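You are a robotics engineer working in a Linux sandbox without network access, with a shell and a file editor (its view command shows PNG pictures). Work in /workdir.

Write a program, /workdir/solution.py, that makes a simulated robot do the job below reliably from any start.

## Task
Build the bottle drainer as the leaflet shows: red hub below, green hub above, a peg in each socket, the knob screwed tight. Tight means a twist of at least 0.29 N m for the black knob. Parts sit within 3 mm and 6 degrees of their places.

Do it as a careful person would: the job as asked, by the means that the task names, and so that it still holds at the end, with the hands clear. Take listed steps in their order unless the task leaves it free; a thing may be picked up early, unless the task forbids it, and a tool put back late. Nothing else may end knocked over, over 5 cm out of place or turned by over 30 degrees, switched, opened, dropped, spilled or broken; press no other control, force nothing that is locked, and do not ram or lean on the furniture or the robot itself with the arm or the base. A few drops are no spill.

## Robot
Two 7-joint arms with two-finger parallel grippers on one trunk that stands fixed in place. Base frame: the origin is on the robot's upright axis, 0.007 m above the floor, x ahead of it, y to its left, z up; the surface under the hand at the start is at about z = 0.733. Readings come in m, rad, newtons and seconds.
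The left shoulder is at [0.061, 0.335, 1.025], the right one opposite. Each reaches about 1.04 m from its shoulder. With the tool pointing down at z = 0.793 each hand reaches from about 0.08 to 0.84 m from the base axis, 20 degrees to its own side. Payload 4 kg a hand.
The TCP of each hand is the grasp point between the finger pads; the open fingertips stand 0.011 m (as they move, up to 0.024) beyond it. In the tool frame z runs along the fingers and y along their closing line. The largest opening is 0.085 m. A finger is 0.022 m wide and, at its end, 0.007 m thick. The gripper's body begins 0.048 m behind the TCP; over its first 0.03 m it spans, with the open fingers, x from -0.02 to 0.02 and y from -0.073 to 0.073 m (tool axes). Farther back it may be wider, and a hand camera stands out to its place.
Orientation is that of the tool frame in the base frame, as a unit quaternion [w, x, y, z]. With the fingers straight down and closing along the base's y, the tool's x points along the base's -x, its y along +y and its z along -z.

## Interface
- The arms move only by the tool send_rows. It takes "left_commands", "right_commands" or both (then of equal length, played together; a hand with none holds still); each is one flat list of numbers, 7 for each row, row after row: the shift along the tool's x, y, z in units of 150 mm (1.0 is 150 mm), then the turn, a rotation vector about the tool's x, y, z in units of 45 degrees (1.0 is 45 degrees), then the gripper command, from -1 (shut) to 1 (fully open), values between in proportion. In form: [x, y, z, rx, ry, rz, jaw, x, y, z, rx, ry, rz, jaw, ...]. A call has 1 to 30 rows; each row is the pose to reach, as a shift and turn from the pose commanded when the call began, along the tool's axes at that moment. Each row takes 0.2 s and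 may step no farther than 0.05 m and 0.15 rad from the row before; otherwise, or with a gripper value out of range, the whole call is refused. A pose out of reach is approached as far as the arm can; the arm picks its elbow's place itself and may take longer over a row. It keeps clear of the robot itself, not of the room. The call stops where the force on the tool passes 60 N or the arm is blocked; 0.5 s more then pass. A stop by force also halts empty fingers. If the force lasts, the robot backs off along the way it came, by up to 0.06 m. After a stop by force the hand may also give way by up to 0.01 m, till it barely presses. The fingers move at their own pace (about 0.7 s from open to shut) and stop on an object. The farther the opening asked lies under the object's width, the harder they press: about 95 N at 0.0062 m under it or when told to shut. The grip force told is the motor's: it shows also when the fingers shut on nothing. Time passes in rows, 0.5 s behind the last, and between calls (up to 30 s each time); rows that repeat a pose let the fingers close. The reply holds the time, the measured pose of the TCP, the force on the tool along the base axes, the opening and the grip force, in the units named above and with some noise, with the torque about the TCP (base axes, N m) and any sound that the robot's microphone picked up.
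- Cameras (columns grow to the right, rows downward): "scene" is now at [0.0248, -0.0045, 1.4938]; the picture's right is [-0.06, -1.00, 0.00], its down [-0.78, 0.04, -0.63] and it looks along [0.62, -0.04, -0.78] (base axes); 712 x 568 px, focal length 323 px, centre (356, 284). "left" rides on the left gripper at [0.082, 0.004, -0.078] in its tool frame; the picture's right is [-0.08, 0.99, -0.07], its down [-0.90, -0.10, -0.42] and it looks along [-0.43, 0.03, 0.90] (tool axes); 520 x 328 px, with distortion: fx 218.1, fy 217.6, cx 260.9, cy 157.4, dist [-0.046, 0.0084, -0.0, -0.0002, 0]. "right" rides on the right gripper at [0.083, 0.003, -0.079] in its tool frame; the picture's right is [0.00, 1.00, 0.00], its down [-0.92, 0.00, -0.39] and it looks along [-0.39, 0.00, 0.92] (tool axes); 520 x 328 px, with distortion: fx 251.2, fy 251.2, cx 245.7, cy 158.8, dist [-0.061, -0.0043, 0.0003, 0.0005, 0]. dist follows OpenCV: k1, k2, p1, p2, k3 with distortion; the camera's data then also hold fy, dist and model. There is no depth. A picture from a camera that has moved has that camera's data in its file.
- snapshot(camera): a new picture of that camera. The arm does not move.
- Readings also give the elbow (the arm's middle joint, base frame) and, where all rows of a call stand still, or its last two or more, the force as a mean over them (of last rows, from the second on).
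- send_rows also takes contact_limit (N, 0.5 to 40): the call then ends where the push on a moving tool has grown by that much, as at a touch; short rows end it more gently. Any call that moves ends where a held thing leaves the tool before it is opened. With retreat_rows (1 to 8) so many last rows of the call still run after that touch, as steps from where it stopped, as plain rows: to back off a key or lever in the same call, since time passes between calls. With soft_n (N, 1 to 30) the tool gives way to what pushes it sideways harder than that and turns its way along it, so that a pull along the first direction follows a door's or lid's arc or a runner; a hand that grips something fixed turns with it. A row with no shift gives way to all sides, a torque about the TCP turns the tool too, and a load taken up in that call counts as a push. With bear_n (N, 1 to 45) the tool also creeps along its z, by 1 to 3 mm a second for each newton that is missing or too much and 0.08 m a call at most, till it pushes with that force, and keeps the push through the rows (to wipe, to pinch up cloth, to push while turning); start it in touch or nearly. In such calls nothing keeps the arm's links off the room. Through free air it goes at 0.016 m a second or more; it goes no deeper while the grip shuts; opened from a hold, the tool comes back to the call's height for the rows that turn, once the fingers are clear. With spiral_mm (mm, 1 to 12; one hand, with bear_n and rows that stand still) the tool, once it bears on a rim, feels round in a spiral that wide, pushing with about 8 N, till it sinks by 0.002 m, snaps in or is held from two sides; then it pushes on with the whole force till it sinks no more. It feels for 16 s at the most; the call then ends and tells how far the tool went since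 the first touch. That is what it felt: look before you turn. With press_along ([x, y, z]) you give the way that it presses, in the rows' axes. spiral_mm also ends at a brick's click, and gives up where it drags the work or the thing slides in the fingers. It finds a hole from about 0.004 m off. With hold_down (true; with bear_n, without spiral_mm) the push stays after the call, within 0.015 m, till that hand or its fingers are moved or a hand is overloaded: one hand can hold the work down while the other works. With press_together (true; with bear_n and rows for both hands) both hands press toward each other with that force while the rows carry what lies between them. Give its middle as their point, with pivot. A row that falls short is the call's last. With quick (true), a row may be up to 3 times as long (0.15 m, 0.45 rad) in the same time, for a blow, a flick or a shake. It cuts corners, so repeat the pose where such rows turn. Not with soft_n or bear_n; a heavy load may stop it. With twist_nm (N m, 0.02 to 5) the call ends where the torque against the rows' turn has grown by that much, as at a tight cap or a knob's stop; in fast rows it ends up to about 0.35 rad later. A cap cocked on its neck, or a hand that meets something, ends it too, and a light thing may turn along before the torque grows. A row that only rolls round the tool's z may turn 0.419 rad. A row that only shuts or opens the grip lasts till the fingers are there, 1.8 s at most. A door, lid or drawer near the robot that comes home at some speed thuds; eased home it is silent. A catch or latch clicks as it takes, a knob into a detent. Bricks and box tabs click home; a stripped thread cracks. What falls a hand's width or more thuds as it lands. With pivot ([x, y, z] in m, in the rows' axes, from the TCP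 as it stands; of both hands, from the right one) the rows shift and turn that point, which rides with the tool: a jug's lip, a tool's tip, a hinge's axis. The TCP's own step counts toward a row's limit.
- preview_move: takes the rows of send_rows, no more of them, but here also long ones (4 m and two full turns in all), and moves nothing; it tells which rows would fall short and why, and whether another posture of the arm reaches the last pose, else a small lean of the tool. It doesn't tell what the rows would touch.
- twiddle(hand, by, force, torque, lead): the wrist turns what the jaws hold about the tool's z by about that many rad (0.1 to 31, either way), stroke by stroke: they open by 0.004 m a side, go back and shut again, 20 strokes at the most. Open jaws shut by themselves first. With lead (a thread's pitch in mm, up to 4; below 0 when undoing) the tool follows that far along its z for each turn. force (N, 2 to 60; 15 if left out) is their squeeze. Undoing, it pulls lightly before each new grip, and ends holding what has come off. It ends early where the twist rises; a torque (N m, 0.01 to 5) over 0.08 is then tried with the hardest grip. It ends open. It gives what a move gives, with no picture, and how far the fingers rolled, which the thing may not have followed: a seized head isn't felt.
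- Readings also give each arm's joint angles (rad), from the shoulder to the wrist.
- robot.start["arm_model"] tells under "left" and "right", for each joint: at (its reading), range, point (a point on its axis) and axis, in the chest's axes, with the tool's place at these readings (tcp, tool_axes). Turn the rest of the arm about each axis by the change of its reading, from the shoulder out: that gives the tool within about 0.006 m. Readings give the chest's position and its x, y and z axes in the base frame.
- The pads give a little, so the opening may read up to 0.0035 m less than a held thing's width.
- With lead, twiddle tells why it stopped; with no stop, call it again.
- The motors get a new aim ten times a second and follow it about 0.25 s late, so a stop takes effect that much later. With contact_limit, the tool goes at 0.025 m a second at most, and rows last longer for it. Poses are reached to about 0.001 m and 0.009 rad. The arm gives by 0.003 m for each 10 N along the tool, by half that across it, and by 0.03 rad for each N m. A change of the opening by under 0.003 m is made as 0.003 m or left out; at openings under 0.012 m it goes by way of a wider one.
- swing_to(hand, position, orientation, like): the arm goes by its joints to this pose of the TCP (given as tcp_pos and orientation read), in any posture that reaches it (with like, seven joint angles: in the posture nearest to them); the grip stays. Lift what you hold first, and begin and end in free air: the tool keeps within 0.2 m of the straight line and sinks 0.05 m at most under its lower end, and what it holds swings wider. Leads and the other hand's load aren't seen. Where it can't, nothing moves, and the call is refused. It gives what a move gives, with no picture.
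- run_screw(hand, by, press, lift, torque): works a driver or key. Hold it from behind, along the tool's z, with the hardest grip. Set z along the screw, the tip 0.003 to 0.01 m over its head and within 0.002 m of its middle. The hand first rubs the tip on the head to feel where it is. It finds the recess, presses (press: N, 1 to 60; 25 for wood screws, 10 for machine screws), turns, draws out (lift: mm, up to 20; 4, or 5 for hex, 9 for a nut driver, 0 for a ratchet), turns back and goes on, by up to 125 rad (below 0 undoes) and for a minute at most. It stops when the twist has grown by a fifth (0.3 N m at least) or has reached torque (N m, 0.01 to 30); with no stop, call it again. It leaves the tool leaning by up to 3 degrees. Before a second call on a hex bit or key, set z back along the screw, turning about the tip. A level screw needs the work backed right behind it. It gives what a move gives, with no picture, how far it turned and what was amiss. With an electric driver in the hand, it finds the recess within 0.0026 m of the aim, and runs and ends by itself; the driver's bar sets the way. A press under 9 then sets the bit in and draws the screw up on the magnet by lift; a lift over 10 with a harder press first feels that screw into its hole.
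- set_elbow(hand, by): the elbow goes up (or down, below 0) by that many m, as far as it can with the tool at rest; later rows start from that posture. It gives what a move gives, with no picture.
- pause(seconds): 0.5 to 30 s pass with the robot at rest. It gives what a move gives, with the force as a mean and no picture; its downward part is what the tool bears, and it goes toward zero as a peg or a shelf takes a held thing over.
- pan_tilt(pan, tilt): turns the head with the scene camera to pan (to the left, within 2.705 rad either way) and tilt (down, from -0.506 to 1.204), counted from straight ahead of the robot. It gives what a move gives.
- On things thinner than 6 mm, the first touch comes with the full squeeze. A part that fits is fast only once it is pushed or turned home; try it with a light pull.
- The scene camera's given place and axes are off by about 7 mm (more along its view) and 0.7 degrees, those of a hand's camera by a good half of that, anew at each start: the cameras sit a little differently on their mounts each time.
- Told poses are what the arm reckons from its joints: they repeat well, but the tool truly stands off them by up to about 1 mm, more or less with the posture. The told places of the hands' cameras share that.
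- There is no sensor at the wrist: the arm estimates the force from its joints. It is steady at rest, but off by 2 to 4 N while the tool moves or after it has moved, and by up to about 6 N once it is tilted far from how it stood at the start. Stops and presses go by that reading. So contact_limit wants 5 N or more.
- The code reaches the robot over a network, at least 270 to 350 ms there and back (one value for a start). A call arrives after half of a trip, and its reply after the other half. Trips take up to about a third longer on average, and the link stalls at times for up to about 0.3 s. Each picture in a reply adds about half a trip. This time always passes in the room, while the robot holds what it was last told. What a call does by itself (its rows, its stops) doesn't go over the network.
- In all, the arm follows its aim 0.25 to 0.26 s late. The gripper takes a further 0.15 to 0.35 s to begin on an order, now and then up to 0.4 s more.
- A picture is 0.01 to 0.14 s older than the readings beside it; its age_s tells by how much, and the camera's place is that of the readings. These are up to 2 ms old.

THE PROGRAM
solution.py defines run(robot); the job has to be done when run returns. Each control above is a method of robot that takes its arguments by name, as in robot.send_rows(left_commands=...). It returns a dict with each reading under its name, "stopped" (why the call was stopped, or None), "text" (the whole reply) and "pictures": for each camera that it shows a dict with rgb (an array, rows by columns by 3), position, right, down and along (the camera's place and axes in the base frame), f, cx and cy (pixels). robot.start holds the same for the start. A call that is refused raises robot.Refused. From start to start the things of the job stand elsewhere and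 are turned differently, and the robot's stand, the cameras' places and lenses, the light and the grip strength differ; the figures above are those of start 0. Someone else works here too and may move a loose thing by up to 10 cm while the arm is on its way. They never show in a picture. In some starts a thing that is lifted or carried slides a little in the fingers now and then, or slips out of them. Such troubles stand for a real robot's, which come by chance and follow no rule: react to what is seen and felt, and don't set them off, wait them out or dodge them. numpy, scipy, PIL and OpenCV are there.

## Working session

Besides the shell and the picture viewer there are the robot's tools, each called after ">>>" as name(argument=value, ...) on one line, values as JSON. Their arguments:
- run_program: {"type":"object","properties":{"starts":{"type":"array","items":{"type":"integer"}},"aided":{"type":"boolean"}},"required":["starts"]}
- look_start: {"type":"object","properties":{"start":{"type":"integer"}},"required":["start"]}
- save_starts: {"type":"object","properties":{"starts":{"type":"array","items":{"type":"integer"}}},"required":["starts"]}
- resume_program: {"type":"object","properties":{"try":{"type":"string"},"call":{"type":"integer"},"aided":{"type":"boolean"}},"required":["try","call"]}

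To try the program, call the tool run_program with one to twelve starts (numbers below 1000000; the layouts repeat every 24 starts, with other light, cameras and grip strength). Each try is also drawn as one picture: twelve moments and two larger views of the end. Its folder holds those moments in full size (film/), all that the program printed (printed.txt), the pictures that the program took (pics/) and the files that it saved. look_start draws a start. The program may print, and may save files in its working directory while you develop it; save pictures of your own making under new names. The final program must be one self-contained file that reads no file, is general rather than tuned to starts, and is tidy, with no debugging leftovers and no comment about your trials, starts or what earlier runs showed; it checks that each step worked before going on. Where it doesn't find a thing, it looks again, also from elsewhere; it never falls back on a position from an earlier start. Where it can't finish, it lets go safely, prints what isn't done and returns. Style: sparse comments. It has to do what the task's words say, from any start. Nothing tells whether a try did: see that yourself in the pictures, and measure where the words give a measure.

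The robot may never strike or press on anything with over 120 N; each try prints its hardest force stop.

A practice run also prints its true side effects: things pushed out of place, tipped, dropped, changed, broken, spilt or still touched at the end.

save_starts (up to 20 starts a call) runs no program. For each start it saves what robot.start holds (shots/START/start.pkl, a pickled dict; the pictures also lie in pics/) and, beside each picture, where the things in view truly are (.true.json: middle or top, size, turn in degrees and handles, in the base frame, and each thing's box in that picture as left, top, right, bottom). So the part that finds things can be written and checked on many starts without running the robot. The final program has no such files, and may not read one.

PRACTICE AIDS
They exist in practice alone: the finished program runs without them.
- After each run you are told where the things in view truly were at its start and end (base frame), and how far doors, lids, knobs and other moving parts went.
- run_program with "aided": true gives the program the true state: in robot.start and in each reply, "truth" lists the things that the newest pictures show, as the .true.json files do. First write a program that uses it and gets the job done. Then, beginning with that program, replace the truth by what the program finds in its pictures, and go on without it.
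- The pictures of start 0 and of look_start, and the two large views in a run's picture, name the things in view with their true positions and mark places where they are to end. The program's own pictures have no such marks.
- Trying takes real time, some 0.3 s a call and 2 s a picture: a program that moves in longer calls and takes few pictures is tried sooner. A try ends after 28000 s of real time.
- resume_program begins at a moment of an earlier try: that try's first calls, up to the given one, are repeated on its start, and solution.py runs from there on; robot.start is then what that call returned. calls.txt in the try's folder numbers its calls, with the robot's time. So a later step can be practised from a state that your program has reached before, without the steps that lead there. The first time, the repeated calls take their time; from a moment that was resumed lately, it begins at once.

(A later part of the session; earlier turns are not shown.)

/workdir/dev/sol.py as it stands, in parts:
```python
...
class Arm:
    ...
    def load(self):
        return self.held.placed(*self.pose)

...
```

>>> run_program(starts=[300,301,302,303,304,305,306,307,308,309,310,311], aided=false)

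```text
start 300: the program ran to its end; ended at 1060 s after 531 calls; force stops 0; side effects: none; picture: runs/031_start300/film.png
truly, at the start (base frame, m): drainer base middle [0.66, 0.304, 0.85], turned -70.0 degrees; white peg middle [0.621, 0.486, 0.816], turned 114.0 degrees; white peg middle [0.668, 0.493, 0.816], turned 32.0 degrees; white peg middle [0.716, 0.499, 0.816], turned 87.0 degrees; white peg middle [0.626, 0.441, 0.816], turned 138.0 degrees; white peg middle [0.674, 0.447, 0.816], turned -167.0 degrees; white peg middle [0.722, 0.453, 0.816], turned 9.0 degrees; red hub middle [0.475, 0.44, 0.789], turned -174.0 degrees; white peg middle [0.668, 0.073, 0.816], turned -163.0 degrees; white peg middle [0.708, 0.046, 0.816], turned -85.0 degrees; white peg middle [0.748, 0.02, 0.816], turned -93.0 degrees; white peg middle [0.642, 0.034, 0.816], turned -37.0 degrees; white peg middle [0.683, 0.008, 0.816], turned 57.0 degrees; white peg middle [0.723, -0.019, 0.816], turned -135.0 degrees; green hub middle [0.48, 0.045, 0.789], turned 164.0 degrees; black knob middle [0.435, 0.168, 0.765], turned -25.0 degrees
truly, at the end (base frame, m): drainer base middle [0.66, 0.304, 0.85], turned -70.0 degrees; white peg middle [0.636, 0.368, 0.837], turned 174.0 degrees; white peg middle [0.723, 0.329, 0.919], turned 86.0 degrees; white peg middle [0.713, 0.262, 0.919], turned 157.0 degrees; white peg middle [0.617, 0.252, 0.837], turned 114.0 degrees; white peg middle [0.67, 0.371, 0.919], turned -162.0 degrees; white peg middle [0.607, 0.346, 0.919], turned 26.0 degrees; red hub middle [0.66, 0.304, 0.818], turned 170.0 degrees; white peg middle [0.703, 0.356, 0.837], turned -114.0 degrees; white peg middle [0.593, 0.315, 0.837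], turned 71.0 degrees; white peg middle [0.65, 0.237, 0.919], turned -129.0 degrees; white peg middle [0.727, 0.293, 0.837], turned -74.0 degrees; white peg middle [0.684, 0.24, 0.837], turned 46.0 degrees; white peg middle [0.597, 0.279, 0.919], turned -76.0 degrees; green hub middle [0.66, 0.304, 0.9], turned -68.0 degrees; black knob middle [0.66, 0.304, 0.957], turned -88.0 degrees
The drainer is built and the knob is tight.

start 301: the program ran to its end; ended at 1165 s after 585 calls; force stops 0; side effects: none; picture: runs/031_start301/film.png
truly, at the start (base frame, m): drainer base middle [0.583, 0.094, 0.848], turned -84.0 degrees; white peg middle [0.637, 0.247, 0.814], turned -118.0 degrees; white peg middle [0.669, 0.283, 0.814], turned -73.0 degrees; white peg middle [0.702, 0.319, 0.814], turned -113.0 degrees; white peg middle [0.671, 0.216, 0.814], turned 8.0 degrees; white peg middle [0.704, 0.252, 0.814], turned 4.0 degrees; white peg middle [0.736, 0.288, 0.814], turned 6.0 degrees; red hub middle [0.484, 0.341, 0.787], turned 6.0 degrees; white peg middle [0.564, -0.195, 0.814], turned -77.0 degrees; white peg middle [0.602, -0.165, 0.814], turned 161.0 degrees; white peg middle [0.64, -0.136, 0.814], turned 18.0 degrees; white peg middle [0.592, -0.231, 0.814], turned -17.0 degrees; white peg middle [0.63, -0.202, 0.814], turned 21.0 degrees; white peg middle [0.668, -0.172, 0.814], turned 127.0 degrees; green hub middle [0.433, -0.163, 0.787], turned 141.0 degrees; black knob middle [0.603, -0.304, 0.762], turned 177.0 degrees
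truly, at the end (base frame, m): drainer base middle [0.584, 0.094, 0.848], turned -84.0 degrees; white peg middle [0.579, 0.162, 0.835], turned -101.0 degrees; white peg middle [0.612, 0.156, 0.917], turned -97.0 degrees; white peg middle [0.624, 0.039, 0.917], turned -39.0 degrees; white peg middle [0.527, 0.056, 0.835], turned -48.0 degrees; white peg middle [0.556, 0.032, 0.917], turned -16.0 degrees; white peg middle [0.516, 0.087, 0.917], turned 70.0 degrees; red hub middle [0.584, 0.094, 0.816], turned -26.0 degrees; white peg middle [0.64, 0.132, 0.835], turned -64.0 degrees; white peg middle [0.652, 0.101, 0.917], turned 144.0 degrees; white peg middle [0.544, 0.149, 0.917], turned 110.0 degrees; white peg middle [0.645, 0.064, 0.835], turned -90.0 degrees; white peg middle [0.589, 0.026, 0.835], turned -4.0 degrees; white peg middle [0.523, 0.123, 0.835], turned 151.0 degrees; green hub middle [0.584, 0.094, 0.898], turned 156.0 degrees; black knob middle [0.584, 0.094, 0.955], turned -91.0 degrees
truly, parts that move: green mailer right front ear turns from 90 (shut) to 0 (open) degrees: -0 at the start, -0 to -0 on the way, -0 at the end; green mailer front wall turns from 90 (shut) to 0 (open) degrees: 0 at the start, 0 to 0 on the way, 0 at the end; green mailer right inner wall turns from 90 (shut) to 0 (open) degrees: 0 at the start, 0 to 0 on the way, 0 at the end
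The drainer is built and the knob is tight.

start 302: the program ran to its end; ended at 1098 s after 556 calls; force stops 0; side effects: none; picture: runs/031_start302/film.png
truly, at the start (base frame, m): drainer base middle [0.682, -0.075, 0.843], turned -2.0 degrees; white peg middle [0.608, 0.191, 0.811], turned -115.0 degrees; white peg middle [0.654, 0.192, 0.811], turned 134.0 degrees; white peg middle [0.701, 0.192, 0.811], turned -37.0 degrees; white peg middle [0.608, 0.146, 0.811], turned -103.0 degrees; white peg middle [0.655, 0.147, 0.811], turned 117.0 degrees; white peg middle [0.701, 0.147, 0.811], turned -65.0 degrees; red hub middle [0.487, 0.083, 0.785], turned -118.0 degrees; white peg middle [0.655, -0.227, 0.811], turned 65.0 degrees; white peg middle [0.695, -0.25, 0.811], turned -38.0 degrees; white peg middle [0.736, -0.273, 0.811], turned 142.0 degrees; white peg middle [0.633, -0.266, 0.811], turned 113.0 degrees; white peg middle [0.673, -0.289, 0.811], turned 75.0 degrees; white peg middle [0.714, -0.312, 0.811], turned -155.0 degrees; green hub middle [0.538, -0.336, 0.785], turned 77.0 degrees; black knob middle [0.617, -0.388, 0.761], turned 172.0 degrees
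truly, at the end (base frame, m): drainer base middle [0.682, -0.076, 0.843], turned -2.0 degrees; white peg middle [0.717, -0.02, 0.831], turned -107.0 degrees; white peg middle [0.743, -0.049, 0.91], turned 140.0 degrees; white peg middle [0.622, -0.102, 0.91], turned -92.0 degrees; white peg middle [0.749, -0.078, 0.831], turned -139.0 degrees; white peg middle [0.735, -0.115, 0.91], turned 101.0 degrees; white peg middle [0.69, -0.01, 0.91], turned -54.0 degrees; red hub middle [0.683, -0.076, 0.812], turned 118.0 degrees; white peg middle [0.714, -0.134, 0.831], turned 76.0 degrees; white peg middle [0.648, -0.132, 0.831], turned -79.0 degrees; white peg middle [0.629, -0.036, 0.91], turned -153.0 degrees; white peg middle [0.617, -0.074, 0.831], turned 136.0 degrees; white peg middle [0.652, -0.018, 0.831], turned 76.0 degrees; white peg middle [0.675, -0.141, 0.91], turned -139.0 degrees; green hub middle [0.682, -0.076, 0.892], turned 114.0 degrees; black knob middle [0.682, -0.076, 0.947], turned 171.0 degrees
truly, parts that move: green mailer right front ear turns from 90 (shut) to 0 (open) degrees: -0 at the start, -0 to -0 on the way, -0 at the end
The drainer is built and the knob is tight.

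start 303: the program ran to its end; ended at 1151 s after 577 calls; force stops 0; side effects: none; picture: runs/031_start303/film.png
truly, at the start (base frame, m): drainer base middle [0.625, 0.043, 0.845], turned -111.0 degrees; white peg middle [0.576, 0.303, 0.81], turned 115.0 degrees; white peg middle [0.626, 0.303, 0.81], turned 165.0 degrees; white peg middle [0.676, 0.302, 0.81], turned -177.0 degrees; white peg middle [0.575, 0.255, 0.81], turned 132.0 degrees; white peg middle [0.625, 0.254, 0.81], turned 53.0 degrees; white peg middle [0.675, 0.254, 0.81], turned -34.0 degrees; red hub middle [0.419, 0.095, 0.782], turned 160.0 degrees; white peg middle [0.619, -0.176, 0.81], turned -1.0 degrees; white peg middle [0.643, -0.219, 0.81], turned -104.0 degrees; white peg middle [0.667, -0.263, 0.81], turned 98.0 degrees; white peg middle [0.577, -0.199, 0.81], turned 109.0 degrees; white peg middle [0.601, -0.243, 0.81], turned -137.0 degrees; white peg middle [0.625, -0.287, 0.81], turned -117.0 degrees; green hub middle [0.43, -0.328, 0.782], turned -127.0 degrees; black knob middle [0.61, -0.365, 0.757], turned 66.0 degrees
truly, at the end (base frame, m): drainer base middle [0.625, 0.043, 0.845], turned -111.0 degrees; white peg middle [0.695, 0.056, 0.832], turned 126.0 degrees; white peg middle [0.556, 0.031, 0.832], turned 131.0 degrees; white peg middle [0.68, 0.088, 0.917], turned 177.0 degrees; white peg middle [0.671, -0.011, 0.832], turned 88.0 degrees; white peg middle [0.649, 0.11, 0.832], turned 39.0 degrees; white peg middle [0.58, 0.098, 0.832], turned -35.0 degrees; red hub middle [0.625, 0.044, 0.812], turned 130.0 degrees; white peg middle [0.601, -0.023, 0.832], turned 6.0 degrees; white peg middle [0.57, -0.001, 0.917], turned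 -77.0 degrees; white peg middle [0.559, 0.069, 0.917], turned 136.0 degrees; white peg middle [0.691, 0.018, 0.917], turned 174.0 degrees; white peg middle [0.614, 0.114, 0.917], turned -39.0 degrees; white peg middle [0.636, -0.026, 0.917], turned -62.0 degrees; green hub middle [0.625, 0.044, 0.897], turned -111.0 degrees; black knob middle [0.625, 0.043, 0.957], turned 42.0 degrees
truly, parts that move: green mailer right front ear turns from 90 (shut) to 0 (open) degrees: -0 at the start, -0 to -0 on the way, -0 at the end
The drainer is built and the knob is tight.

start 304: the program ran to its end; ended at 1003 s after 515 calls; force stops 0; side effects: none; picture: runs/031_start304/film.png
truly, at the start (base frame, m): drainer base middle [0.523, 0.172, 0.829], turned 119.0 degrees; white peg middle [0.485, 0.42, 0.797], turned 51.0 degrees; white peg middle [0.531, 0.421, 0.797], turned 62.0 degrees; white peg middle [0.577, 0.422, 0.797], turned 161.0 degrees; white peg middle [0.485, 0.376, 0.797], turned 163.0 degrees; white peg middle [0.532, 0.376, 0.797], turned 171.0 degrees; white peg middle [0.578, 0.377, 0.797], turned -70.0 degrees; red hub middle [0.43, -0.134, 0.771], turned 164.0 degrees; white peg middle [0.529, 0.004, 0.797], turned -69.0 degrees; white peg middle [0.576, 0.005, 0.797], turned -23.0 degrees; white peg middle [0.622, 0.006, 0.797], turned -56.0 degrees; white peg middle [0.53, -0.04, 0.797], turned -107.0 degrees; white peg middle [0.577, -0.039, 0.797], turned -14.0 degrees; white peg middle [0.623, -0.038, 0.797], turned -51.0 degrees; green hub middle [0.323, 0.457, 0.771], turned 117.0 degrees; black knob middle [0.563, -0.106, 0.747], turned -31.0 degrees
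truly, at the end (base frame, m): drainer base middle [0.523, 0.171, 0.829], turned 119.0 degrees; white peg middle [0.581, 0.14, 0.896], turned 136.0 degrees; white peg middle [0.49, 0.116, 0.817], turned 7.0 degrees; white peg middle [0.557, 0.228, 0.817], turned 157.0 degrees; white peg middle [0.579, 0.205, 0.896], turned 147.0 degrees; white peg middle [0.491, 0.229, 0.817], turned -177.0 degrees; white peg middle [0.589, 0.17, 0.817], turned 164.0 degrees; red hub middle [0.523, 0.172, 0.799], turned -121.0 degrees; white peg middle [0.555, 0.114, 0.817], turned -76.0 degrees; white peg middle [0.466, 0.203, 0.896], turned 109.0 degrees; white peg middle [0.524, 0.106, 0.896], turned -39.0 degrees; white peg middle [0.458, 0.173, 0.817], turned -117.0 degrees; white peg middle [0.522, 0.237, 0.896], turned 9.0 degrees; white peg middle [0.467, 0.138, 0.896], turned -11.0 degrees; green hub middle [0.523, 0.171, 0.878], turned 61.0 degrees; black knob middle [0.523, 0.171, 0.933], turned 176.0 degrees
truly, parts that move: green mailer right inner wall turns from 90 (shut) to 0 (open) degrees: 0 at the start, 0 to 0 on the way, 0 at the end; green mailer right wall top turns from 90 (shut) to 0 (open) degrees: 0 at the start, 0 to 0 on the way, 0 at the end; green mailer right outer wall turns from 90 (shut) to 0 (open) degrees: 0 at the start, 0 to 0 on the way, 0 at the end
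The drainer is built and the knob is tight.

start 305: the program ran to its end; ended at 1128 s after 595 calls; force stops 0; side effects: none; picture: runs/031_start305/film.png
truly, at the start (base frame, m): drainer base middle [0.622, 0.108, 0.842], turned -149.0 degrees; white peg middle [0.483, 0.368, 0.808], turned -62.0 degrees; white peg middle [0.53, 0.379, 0.808], turned -160.0 degrees; white peg middle [0.577, 0.39, 0.808], turned 92.0 degrees; white peg middle [0.493, 0.324, 0.808], turned 129.0 degrees; white peg middle [0.54, 0.334, 0.808], turned 126.0 degrees; white peg middle [0.587, 0.345, 0.808], turned -30.0 degrees; red hub middle [0.455, -0.111, 0.781], turned -92.0 degrees; white peg middle [0.672, -0.027, 0.808], turned -29.0 degrees; white peg middle [0.72, -0.033, 0.808], turned 167.0 degrees; white peg middle [0.767, -0.039, 0.808], turned -80.0 degrees; white peg middle [0.667, -0.073, 0.808], turned 165.0 degrees; white peg middle [0.714, -0.079, 0.808], turned 62.0 degrees; white peg middle [0.762, -0.084, 0.808], turned 131.0 degrees; green hub middle [0.425, 0.041, 0.781], turned -49.0 degrees; black knob middle [0.596, -0.211, 0.757], turned -165.0 degrees
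truly, at the end (base frame, m): drainer base middle [0.622, 0.11, 0.842], turned -146.0 degrees; white peg middle [0.69, 0.114, 0.91], turned -39.0 degrees; white peg middle [0.592, 0.05, 0.91], turned 162.0 degrees; white peg middle [0.615, 0.177, 0.829], turned 103.0 degrees; white peg middle [0.659, 0.053, 0.91], turned 81.0 degrees; white peg middle [0.652, 0.17, 0.91], turned 145.0 degrees; white peg middle [0.567, 0.07, 0.829], turned -63.0 degrees; red hub middle [0.622, 0.11, 0.81], turned -24.0 degrees; white peg middle [0.684, 0.082, 0.829], turned -9.0 degrees; white peg middle [0.629, 0.042, 0.829], turned 138.0 degrees; white peg middle [0.554, 0.106, 0.91], turned -12.0 degrees; white peg middle [0.677, 0.149, 0.829], turned 117.0 degrees; white peg middle [0.56, 0.138, 0.829], turned 91.0 degrees; white peg middle [0.585, 0.167, 0.91], turned 108.0 degrees; green hub middle [0.622, 0.11, 0.891], turned 33.0 degrees; black knob middle [0.622, 0.11, 0.948], turned -104.0 degrees
truly, parts that move: green mailer right inner wall turns from 90 (shut) to 0 (open) degrees: 0 at the start, 0 to 0 on the way, 0 at the end; green mailer right wall top turns from 90 (shut) to 0 (open) degrees: 0 at the start, 0 to 0 on the way, 0 at the end; green mailer right outer wall turns from 90 (shut) to 0 (open) degrees: 0 at the start, 0 to 0 on the way, 0 at the end; green mailer right front ear turns from 90 (shut) to 0 (open) degrees: -0 at the start, -0 to -0 on the way, -0 at the end
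The drainer is built and the knob is tight.

start 306: the program ran to its end; ended at 1016 s after 511 calls; force stops 0; side effects: none; picture: runs/031_start306/film.png
truly, at the start (base frame, m): drainer base middle [0.594, 0.02, 0.843], turned -151.0 degrees; white peg middle [0.546, 0.27, 0.808], turned -158.0 degrees; white peg middle [0.593, 0.285, 0.808], turned 3.0 degrees; white peg middle [0.641, 0.299, 0.808], turned -104.0 degrees; white peg middle [0.56, 0.224, 0.808], turned -169.0 degrees; white peg middle [0.607, 0.239, 0.808], turned -37.0 degrees; white peg middle [0.655, 0.253, 0.808], turned 165.0 degrees; red hub middle [0.338, 0.145, 0.78], turned 131.0 degrees; white peg middle [0.541, -0.145, 0.808], turned -115.0 degrees; white peg middle [0.589, -0.159, 0.808], turned 114.0 degrees; white peg middle [0.637, -0.172, 0.808], turned 56.0 degrees; white peg middle [0.528, -0.191, 0.808], turned -125.0 degrees; white peg middle [0.576, -0.205, 0.808], turned -93.0 degrees; white peg middle [0.624, -0.218, 0.808], turned -35.0 degrees; green hub middle [0.437, -0.243, 0.78], turned 23.0 degrees; black knob middle [0.422, -0.084, 0.755], turned -76.0 degrees
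truly, at the end (base frame, m): drainer base middle [0.595, 0.02, 0.843], turned -150.0 degrees; white peg middle [0.656, 0.056, 0.83], turned -134.0 degrees; white peg middle [0.666, 0.02, 0.915], turned 42.0 degrees; white peg middle [0.535, -0.016, 0.83], turned -134.0 degrees; white peg middle [0.595, 0.091, 0.83], turned -153.0 degrees; white peg middle [0.631, 0.081, 0.915], turned -39.0 degrees; white peg middle [0.561, 0.082, 0.915], turned -159.0 degrees; red hub middle [0.596, 0.02, 0.81], turned 151.0 degrees; white peg middle [0.657, -0.014, 0.83], turned -44.0 degrees; white peg middle [0.534, 0.054, 0.83], turned 136.0 degrees; white peg middle [0.525, 0.021, 0.915], turned 64.0 degrees; white peg middle [0.597, -0.051, 0.83], turned -153.0 degrees; white peg middle [0.631, -0.041, 0.915], turned -76.0 degrees; white peg middle [0.56, -0.041, 0.915], turned -22.0 degrees; green hub middle [0.596, 0.02, 0.895], turned 150.0 degrees; black knob middle [0.595, 0.02, 0.955], turned -35.0 degrees
The drainer is built and the knob is tight.

start 307: the program ran to its end; ended at 907 s after 476 calls; force stops 0; side effects: none; picture: runs/031_start307/film.png
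truly, at the start (base frame, m): drainer base middle [0.558, 0.168, 0.84], turned -150.0 degrees; white peg middle [0.559, 0.434, 0.806], turned -153.0 degrees; white peg middle [0.605, 0.448, 0.806], turned 70.0 degrees; white peg middle [0.651, 0.461, 0.806], turned 6.0 degrees; white peg middle [0.572, 0.39, 0.806], turned -91.0 degrees; white peg middle [0.618, 0.403, 0.806], turned 124.0 degrees; white peg middle [0.664, 0.417, 0.806], turned -14.0 degrees; red hub middle [0.396, 0.484, 0.78], turned -111.0 degrees; white peg middle [0.6, 0.015, 0.806], turned -77.0 degrees; white peg middle [0.646, 0.005, 0.806], turned -115.0 degrees; white peg middle [0.693, -0.006, 0.806], turned -110.0 degrees; white peg middle [0.589, -0.029, 0.806], turned 142.0 degrees; white peg middle [0.636, -0.04, 0.806], turned 152.0 degrees; white peg middle [0.683, -0.051, 0.806], turned -93.0 degrees; green hub middle [0.495, -0.053, 0.78], turned -2.0 degrees; black knob middle [0.908, 0.034, 0.755], turned 150.0 degrees
truly, at the end (base frame, m): drainer base middle [0.563, 0.166, 0.84], turned -149.0 degrees; white peg middle [0.631, 0.166, 0.909], turned -137.0 degrees; white peg middle [0.496, 0.166, 0.909], turned 42.0 degrees; white peg middle [0.529, 0.225, 0.909], turned 22.0 degrees; white peg middle [0.597, 0.108, 0.909], turned -124.0 degrees; white peg middle [0.597, 0.225, 0.909], turned 76.0 degrees; white peg middle [0.53, 0.107, 0.909], turned -56.0 degrees; red hub middle [0.563, 0.167, 0.808], turned 29.0 degrees; white peg middle [0.621, 0.131, 0.827], turned -47.0 degrees; white peg middle [0.565, 0.234, 0.827], turned -49.0 degrees; white peg middle [0.561, 0.099, 0.827], turned -134.0 degrees; white peg middle [0.622, 0.199, 0.827], turned 144.0 degrees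; white peg middle [0.505, 0.202, 0.827], turned 164.0 degrees; white peg middle [0.503, 0.134, 0.827], turned -14.0 degrees; green hub middle [0.563, 0.166, 0.89], turned 30.0 degrees; black knob middle [0.563, 0.166, 0.947], turned -148.0 degrees
The drainer is built and the knob is tight.

start 308: the program ran to its end; ended at 1098 s after 549 calls; force stops 0; side effects: none; picture: runs/031_start308/film.png
truly, at the start (base frame, m): drainer base middle [0.599, 0.036, 0.851], turned -76.0 degrees; white peg middle [0.637, 0.241, 0.817], turned 47.0 degrees; white peg middle [0.685, 0.242, 0.817], turned 155.0 degrees; white peg middle [0.733, 0.242, 0.817], turned 151.0 degrees; white peg middle [0.637, 0.195, 0.817], turned 63.0 degrees; white peg middle [0.685, 0.196, 0.817], turned 89.0 degrees; white peg middle [0.734, 0.196, 0.817], turned 23.0 degrees; red hub middle [0.444, 0.286, 0.79], turned 119.0 degrees; white peg middle [0.624, -0.145, 0.817], turned 86.0 degrees; white peg middle [0.672, -0.139, 0.817], turned 94.0 degrees; white peg middle [0.72, -0.134, 0.817], turned 169.0 degrees; white peg middle [0.629, -0.191, 0.817], turned 171.0 degrees; white peg middle [0.677, -0.185, 0.817], turned -44.0 degrees; white peg middle [0.725, -0.18, 0.817], turned -126.0 degrees; green hub middle [0.447, -0.159, 0.79], turned 142.0 degrees; black knob middle [0.444, -0.027, 0.765], turned -52.0 degrees
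truly, at the end (base frame, m): drainer base middle [0.598, 0.036, 0.851], turned -76.0 degrees; white peg middle [0.647, -0.011, 0.92], turned 20.0 degrees; white peg middle [0.582, -0.03, 0.92], turned 158.0 degrees; white peg middle [0.549, 0.084, 0.92], turned 121.0 degrees; white peg middle [0.584, 0.102, 0.838], turned 100.0 degrees; white peg middle [0.533, 0.017, 0.92], turned 59.0 degrees; white peg middle [0.615, 0.102, 0.92], turned 8.0 degrees; red hub middle [0.599, 0.036, 0.819], turned 43.0 degrees; white peg middle [0.664, 0.016, 0.838], turned -155.0 degrees; white peg middle [0.614, -0.03, 0.838], turned 60.0 degrees; white peg middle [0.664, 0.055, 0.92], turned 153.0 degrees; white peg middle [0.649, 0.082, 0.838], turned -152.0 degrees; white peg middle [0.549, -0.01, 0.838], turned -122.0 degrees; white peg middle [0.534, 0.056, 0.838], turned -71.0 degrees; green hub middle [0.598, 0.036, 0.901], turned 166.0 degrees; black knob middle [0.598, 0.036, 0.958], turned 157.0 degrees
The drainer is built and the knob is tight.

start 309: the program ran to its end; ended at 1062 s after 535 calls; force stops 0; side effects: none; picture: runs/031_start309/film.png
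truly, at the start (base frame, m): drainer base middle [0.49, 0.142, 0.844], turned 113.0 degrees; white peg middle [0.627, 0.368, 0.811], turned -80.0 degrees; white peg middle [0.674, 0.368, 0.811], turned 11.0 degrees; white peg middle [0.722, 0.368, 0.811], turned 100.0 degrees; white peg middle [0.627, 0.322, 0.811], turned 79.0 degrees; white peg middle [0.674, 0.322, 0.811], turned -10.0 degrees; white peg middle [0.722, 0.322, 0.811], turned 96.0 degrees; red hub middle [0.484, -0.079, 0.784], turned 80.0 degrees; white peg middle [0.575, -0.003, 0.811], turned -76.0 degrees; white peg middle [0.623, -0.007, 0.811], turned 129.0 degrees; white peg middle [0.67, -0.01, 0.811], turned -138.0 degrees; white peg middle [0.572, -0.049, 0.811], turned 148.0 degrees; white peg middle [0.62, -0.052, 0.811], turned -88.0 degrees; white peg middle [0.667, -0.055, 0.811], turned -142.0 degrees; green hub middle [0.461, 0.329, 0.784], turned 136.0 degrees; black knob middle [0.726, 0.083, 0.76], turned 4.0 degrees
truly, at the end (base frame, m): drainer base middle [0.491, 0.142, 0.844], turned 113.0 degrees; white peg middle [0.529, 0.197, 0.832], turned -92.0 degrees; white peg middle [0.452, 0.087, 0.832], turned -43.0 degrees; white peg middle [0.553, 0.166, 0.912], turned 85.0 degrees; white peg middle [0.558, 0.136, 0.832], turned 37.0 degrees; white peg middle [0.463, 0.203, 0.832], turned 72.0 degrees; white peg middle [0.543, 0.1, 0.912], turned 25.0 degrees; red hub middle [0.491, 0.142, 0.813], turned 175.0 degrees; white peg middle [0.424, 0.148, 0.832], turned -87.0 degrees; white peg middle [0.481, 0.075, 0.912], turned 66.0 degrees; white peg middle [0.438, 0.183, 0.913], turned 149.0 degrees; white peg middle [0.519, 0.081, 0.832], turned 157.0 degrees;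 white peg middle [0.428, 0.117, 0.912], turned 37.0 degrees; white peg middle [0.501, 0.208, 0.912], turned -114.0 degrees; green hub middle [0.491, 0.142, 0.894], turned 111.0 degrees; black knob middle [0.491, 0.142, 0.95], turned -162.0 degrees
The drainer is built and the knob is tight.

start 310: the program ran to its end; ended at 1045 s after 513 calls; force stops 0; side effects: none; picture: runs/031_start310/film.png
truly, at the start (base frame, m): drainer base middle [0.602, -0.064, 0.847], turned 85.0 degrees; white peg middle [0.668, 0.19, 0.814], turned 5.0 degrees; white peg middle [0.715, 0.183, 0.814], turned 119.0 degrees; white peg middle [0.762, 0.176, 0.814], turned -146.0 degrees; white peg middle [0.661, 0.144, 0.814], turned 119.0 degrees; white peg middle [0.708, 0.138, 0.814], turned 168.0 degrees; white peg middle [0.755, 0.131, 0.814], turned 114.0 degrees; red hub middle [0.595, -0.437, 0.787], turned 180.0 degrees; white peg middle [0.614, -0.295, 0.814], turned -144.0 degrees; white peg middle [0.66, -0.281, 0.814], turned -101.0 degrees; white peg middle [0.705, -0.266, 0.814], turned -121.0 degrees; white peg middle [0.628, -0.339, 0.814], turned 107.0 degrees; white peg middle [0.674, -0.324, 0.814], turned 172.0 degrees; white peg middle [0.719, -0.31, 0.814], turned -170.0 degrees; green hub middle [0.542, 0.254, 0.787], turned 114.0 degrees; black knob middle [0.504, -0.263, 0.763], turned -73.0 degrees
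truly, at the end (base frame, m): drainer base middle [0.602, -0.063, 0.847], turned 88.0 degrees; white peg middle [0.662, -0.032, 0.835], turned 43.0 degrees; white peg middle [0.605, 0.004, 0.835], turned 151.0 degrees; white peg middle [0.638, -0.005, 0.916], turned -137.0 degrees; white peg middle [0.659, -0.1, 0.835], turned 105.0 degrees; white peg middle [0.542, -0.094, 0.835], turned 144.0 degrees; white peg middle [0.567, -0.12, 0.916], turned 104.0 degrees; red hub middle [0.602, -0.063, 0.816], turned -153.0 degrees; white peg middle [0.546, -0.027, 0.835], turned -114.0 degrees; white peg middle [0.535, -0.061, 0.916], turned -17.0 degrees; white peg middle [0.634, -0.122, 0.916], turned -126.0 degrees; white peg middle [0.599, -0.131, 0.835], turned 103.0 degrees; white peg middle [0.669, -0.065, 0.916], turned 163.0 degrees; white peg middle [0.57, -0.003, 0.916], turned -143.0 degrees; green hub middle [0.602, -0.063, 0.897], turned 28.0 degrees; black knob middle [0.602, -0.063, 0.954], turned -113.0 degrees
truly, parts that move: green mailer front wall turns from 90 (shut) to 0 (open) degrees: 0 at the start, 0 to 0 on the way, 0 at the end
The drainer is built and the knob is tight.

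start 311: the program ran to its end; ended at 912 s after 470 calls; force stops 0; side effects: none; picture: runs/031_start311/film.png
truly, at the start (base frame, m): drainer base middle [0.501, -0.02, 0.835], turned 71.0 degrees; white peg middle [0.692, 0.223, 0.802], turned -4.0 degrees; white peg middle [0.734, 0.2, 0.802], turned -42.0 degrees; white peg middle [0.775, 0.177, 0.802], turned -141.0 degrees; white peg middle [0.67, 0.184, 0.802], turned 41.0 degrees; white peg middle [0.711, 0.161, 0.802], turned 109.0 degrees; white peg middle [0.753, 0.137, 0.802], turned -88.0 degrees; red hub middle [0.425, -0.265, 0.775], turned 137.0 degrees; white peg middle [0.592, -0.238, 0.802], turned -57.0 degrees; white peg middle [0.638, -0.228, 0.802], turned -49.0 degrees; white peg middle [0.684, -0.218, 0.802], turned -74.0 degrees; white peg middle [0.601, -0.283, 0.802], turned 78.0 degrees; white peg middle [0.648, -0.273, 0.802], turned -81.0 degrees; white peg middle [0.694, -0.263, 0.802], turned -176.0 degrees; green hub middle [0.534, 0.191, 0.775], turned -122.0 degrees; black knob middle [0.696, -0.354, 0.751], turned 117.0 degrees
truly, at the end (base frame, m): drainer base middle [0.504, -0.02, 0.835], turned 73.0 degrees; white peg middle [0.439, -0.036, 0.822], turned -85.0 degrees; white peg middle [0.524, 0.043, 0.822], turned -25.0 degrees; white peg middle [0.485, 0.044, 0.903], turned -89.0 degrees; white peg middle [0.569, -0.006, 0.822], turned -2.0 degrees; white peg middle [0.457, -0.069, 0.903], turned 31.0 degrees; white peg middle [0.55, 0.028, 0.903], turned -70.0 degrees; red hub middle [0.504, -0.021, 0.803], turned -167.0 degrees; white peg middle [0.484, -0.085, 0.822], turned -171.0 degrees; white peg middle [0.459, 0.028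, 0.822], turned -11.0 degrees; white peg middle [0.569, -0.037, 0.903], turned 1.0 degrees; white peg middle [0.549, -0.07, 0.822], turned 84.0 degrees; white peg middle [0.439, -0.004, 0.903], turned -56.0 degrees; white peg middle [0.522, -0.085, 0.903], turned -149.0 degrees; green hub middle [0.504, -0.021, 0.884], turned -104.0 degrees; black knob middle [0.504, -0.02, 0.94], turned 130.0 degrees
truly, parts that move: green mailer right front ear turns from 90 (shut) to 0 (open) degrees: -0 at the start, -0 to -0 on the way, -0 at the end
The drainer is built and the knob is tight.
```

```bash
cd /workdir && md5sum solution.py && ls runs/031_start305 && tail -n 32 runs/031_start305/calls.txt | cut -c1-200 | head -22; grep -il "left the tool" runs/031_*/calls.txt
```

```text
4c3ad060fe2d061f9ff7ecb8a4cc1217  solution.py
calls.txt
film
film.png
pics
printed.txt
solution.py
564 1052.7 s send_rows
565 1054.8 s send_rows
566 1062.5 s send_rows
567 1064.1 s send_rows
568 1064.4 s snapshot
569 1066.2 s send_rows
570 1068.5 s send_rows
571 1069.5 s send_rows
572 1070.6 s send_rows
573 1072.2 s send_rows
574 1076.6 s send_rows
575 1078.1 s send_rows
576 1078.4 s snapshot
577 1080.0 s send_rows
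578 1082.4 s send_rows
579 1083.4 s send_rows
580 1084.4 s send_rows
581 1086.3 s send_rows
582 1088.3 s send_rows
583 1089.9 s send_rows
584 1091.8 s send_rows
585 1092.1 s preview_move
```

View /workdir/runs/031_start305/film.png

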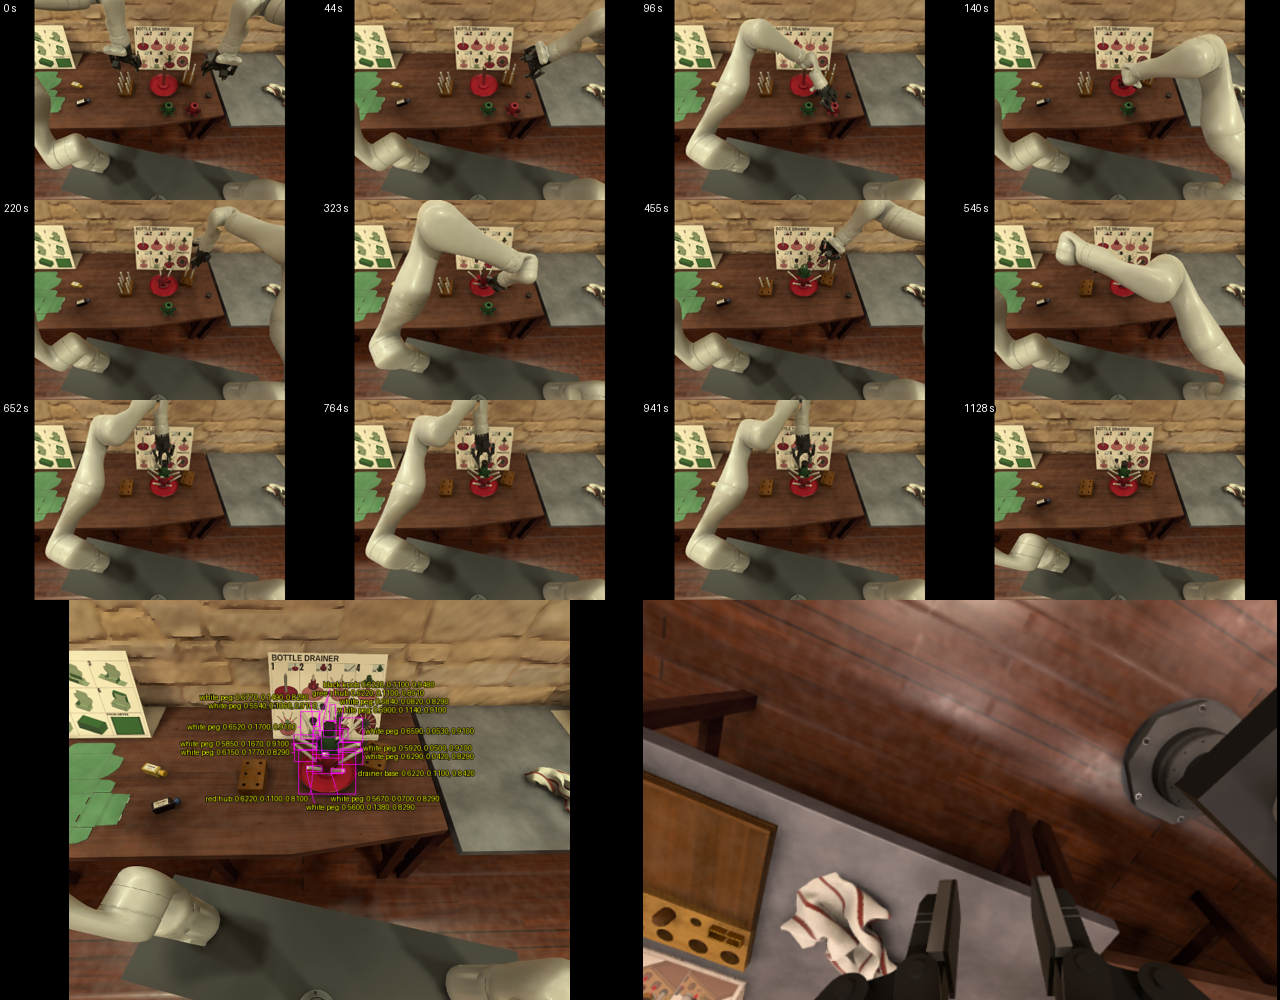

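```bash
cd /workdir && python - <<'E'
import pickle,glob
for d in sorted(glob.glob('runs/030_*')):
    L=pickle.load(open(d+'/log.pkl','rb'))
    S=[(kw,r) for n,kw,r in L if n=='send_rows' and 'twist_nm' in kw][-2:]
    h='left' if 'left_commands' in S[0][0] else 'right'
    print(d[-3:],[r[h+'_wrist_torque'][2] for kw,r in S],str(S[-1][1]['stopped'])[:110])
E
```

```text
170 [0.03, -0.29] stopped in row 6 (right hand): the torque grew by the amount asked; the commanded pose is now the measured one
175 [-0.32, -0.23] stopped in row 6 (right hand): the torque grew by the amount asked; the commanded pose is now the measured one
176 [0.02, -0.32] stopped in row 7 (right hand): the torque grew by the amount asked; the commanded pose is now the measured one
177 [0.0, -0.18] stopped in row 7 (right hand): the torque grew by the amount asked; the commanded pose is now the measured one
178 [-0.26, -0.24] stopped in row 5 (right hand): the torque grew by the amount asked; the commanded pose is now the measured one
179 [0.14, -0.19] stopped in row 6 (right hand): the torque grew by the amount asked; the commanded pose is now the measured one
180 [-0.23, -0.1] stopped in row 6 (left hand): the torque grew by the amount asked; the commanded pose is now the measured one
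181 [0.18, -0.2] stopped in row 6 (right hand): the torque grew by the amount asked; the commanded pose is now the measured one
184 [-0.19, -0.07] stopped in row 6 (left hand): the torque grew by the amount asked; the commanded pose is now the measured one
185 [-0.45, -0.35] stopped in row 5 (left hand): the torque grew by the amount asked; the commanded pose is now the measured one
186 [-0.36, -0.11] stopped in row 6 (left hand): the torque grew by the amount asked; the commanded pose is now the measured one
187 [-0.06, -0.29] stopped in row 5 (left hand): the torque grew by the amount asked; the commanded pose is now the measured one
```

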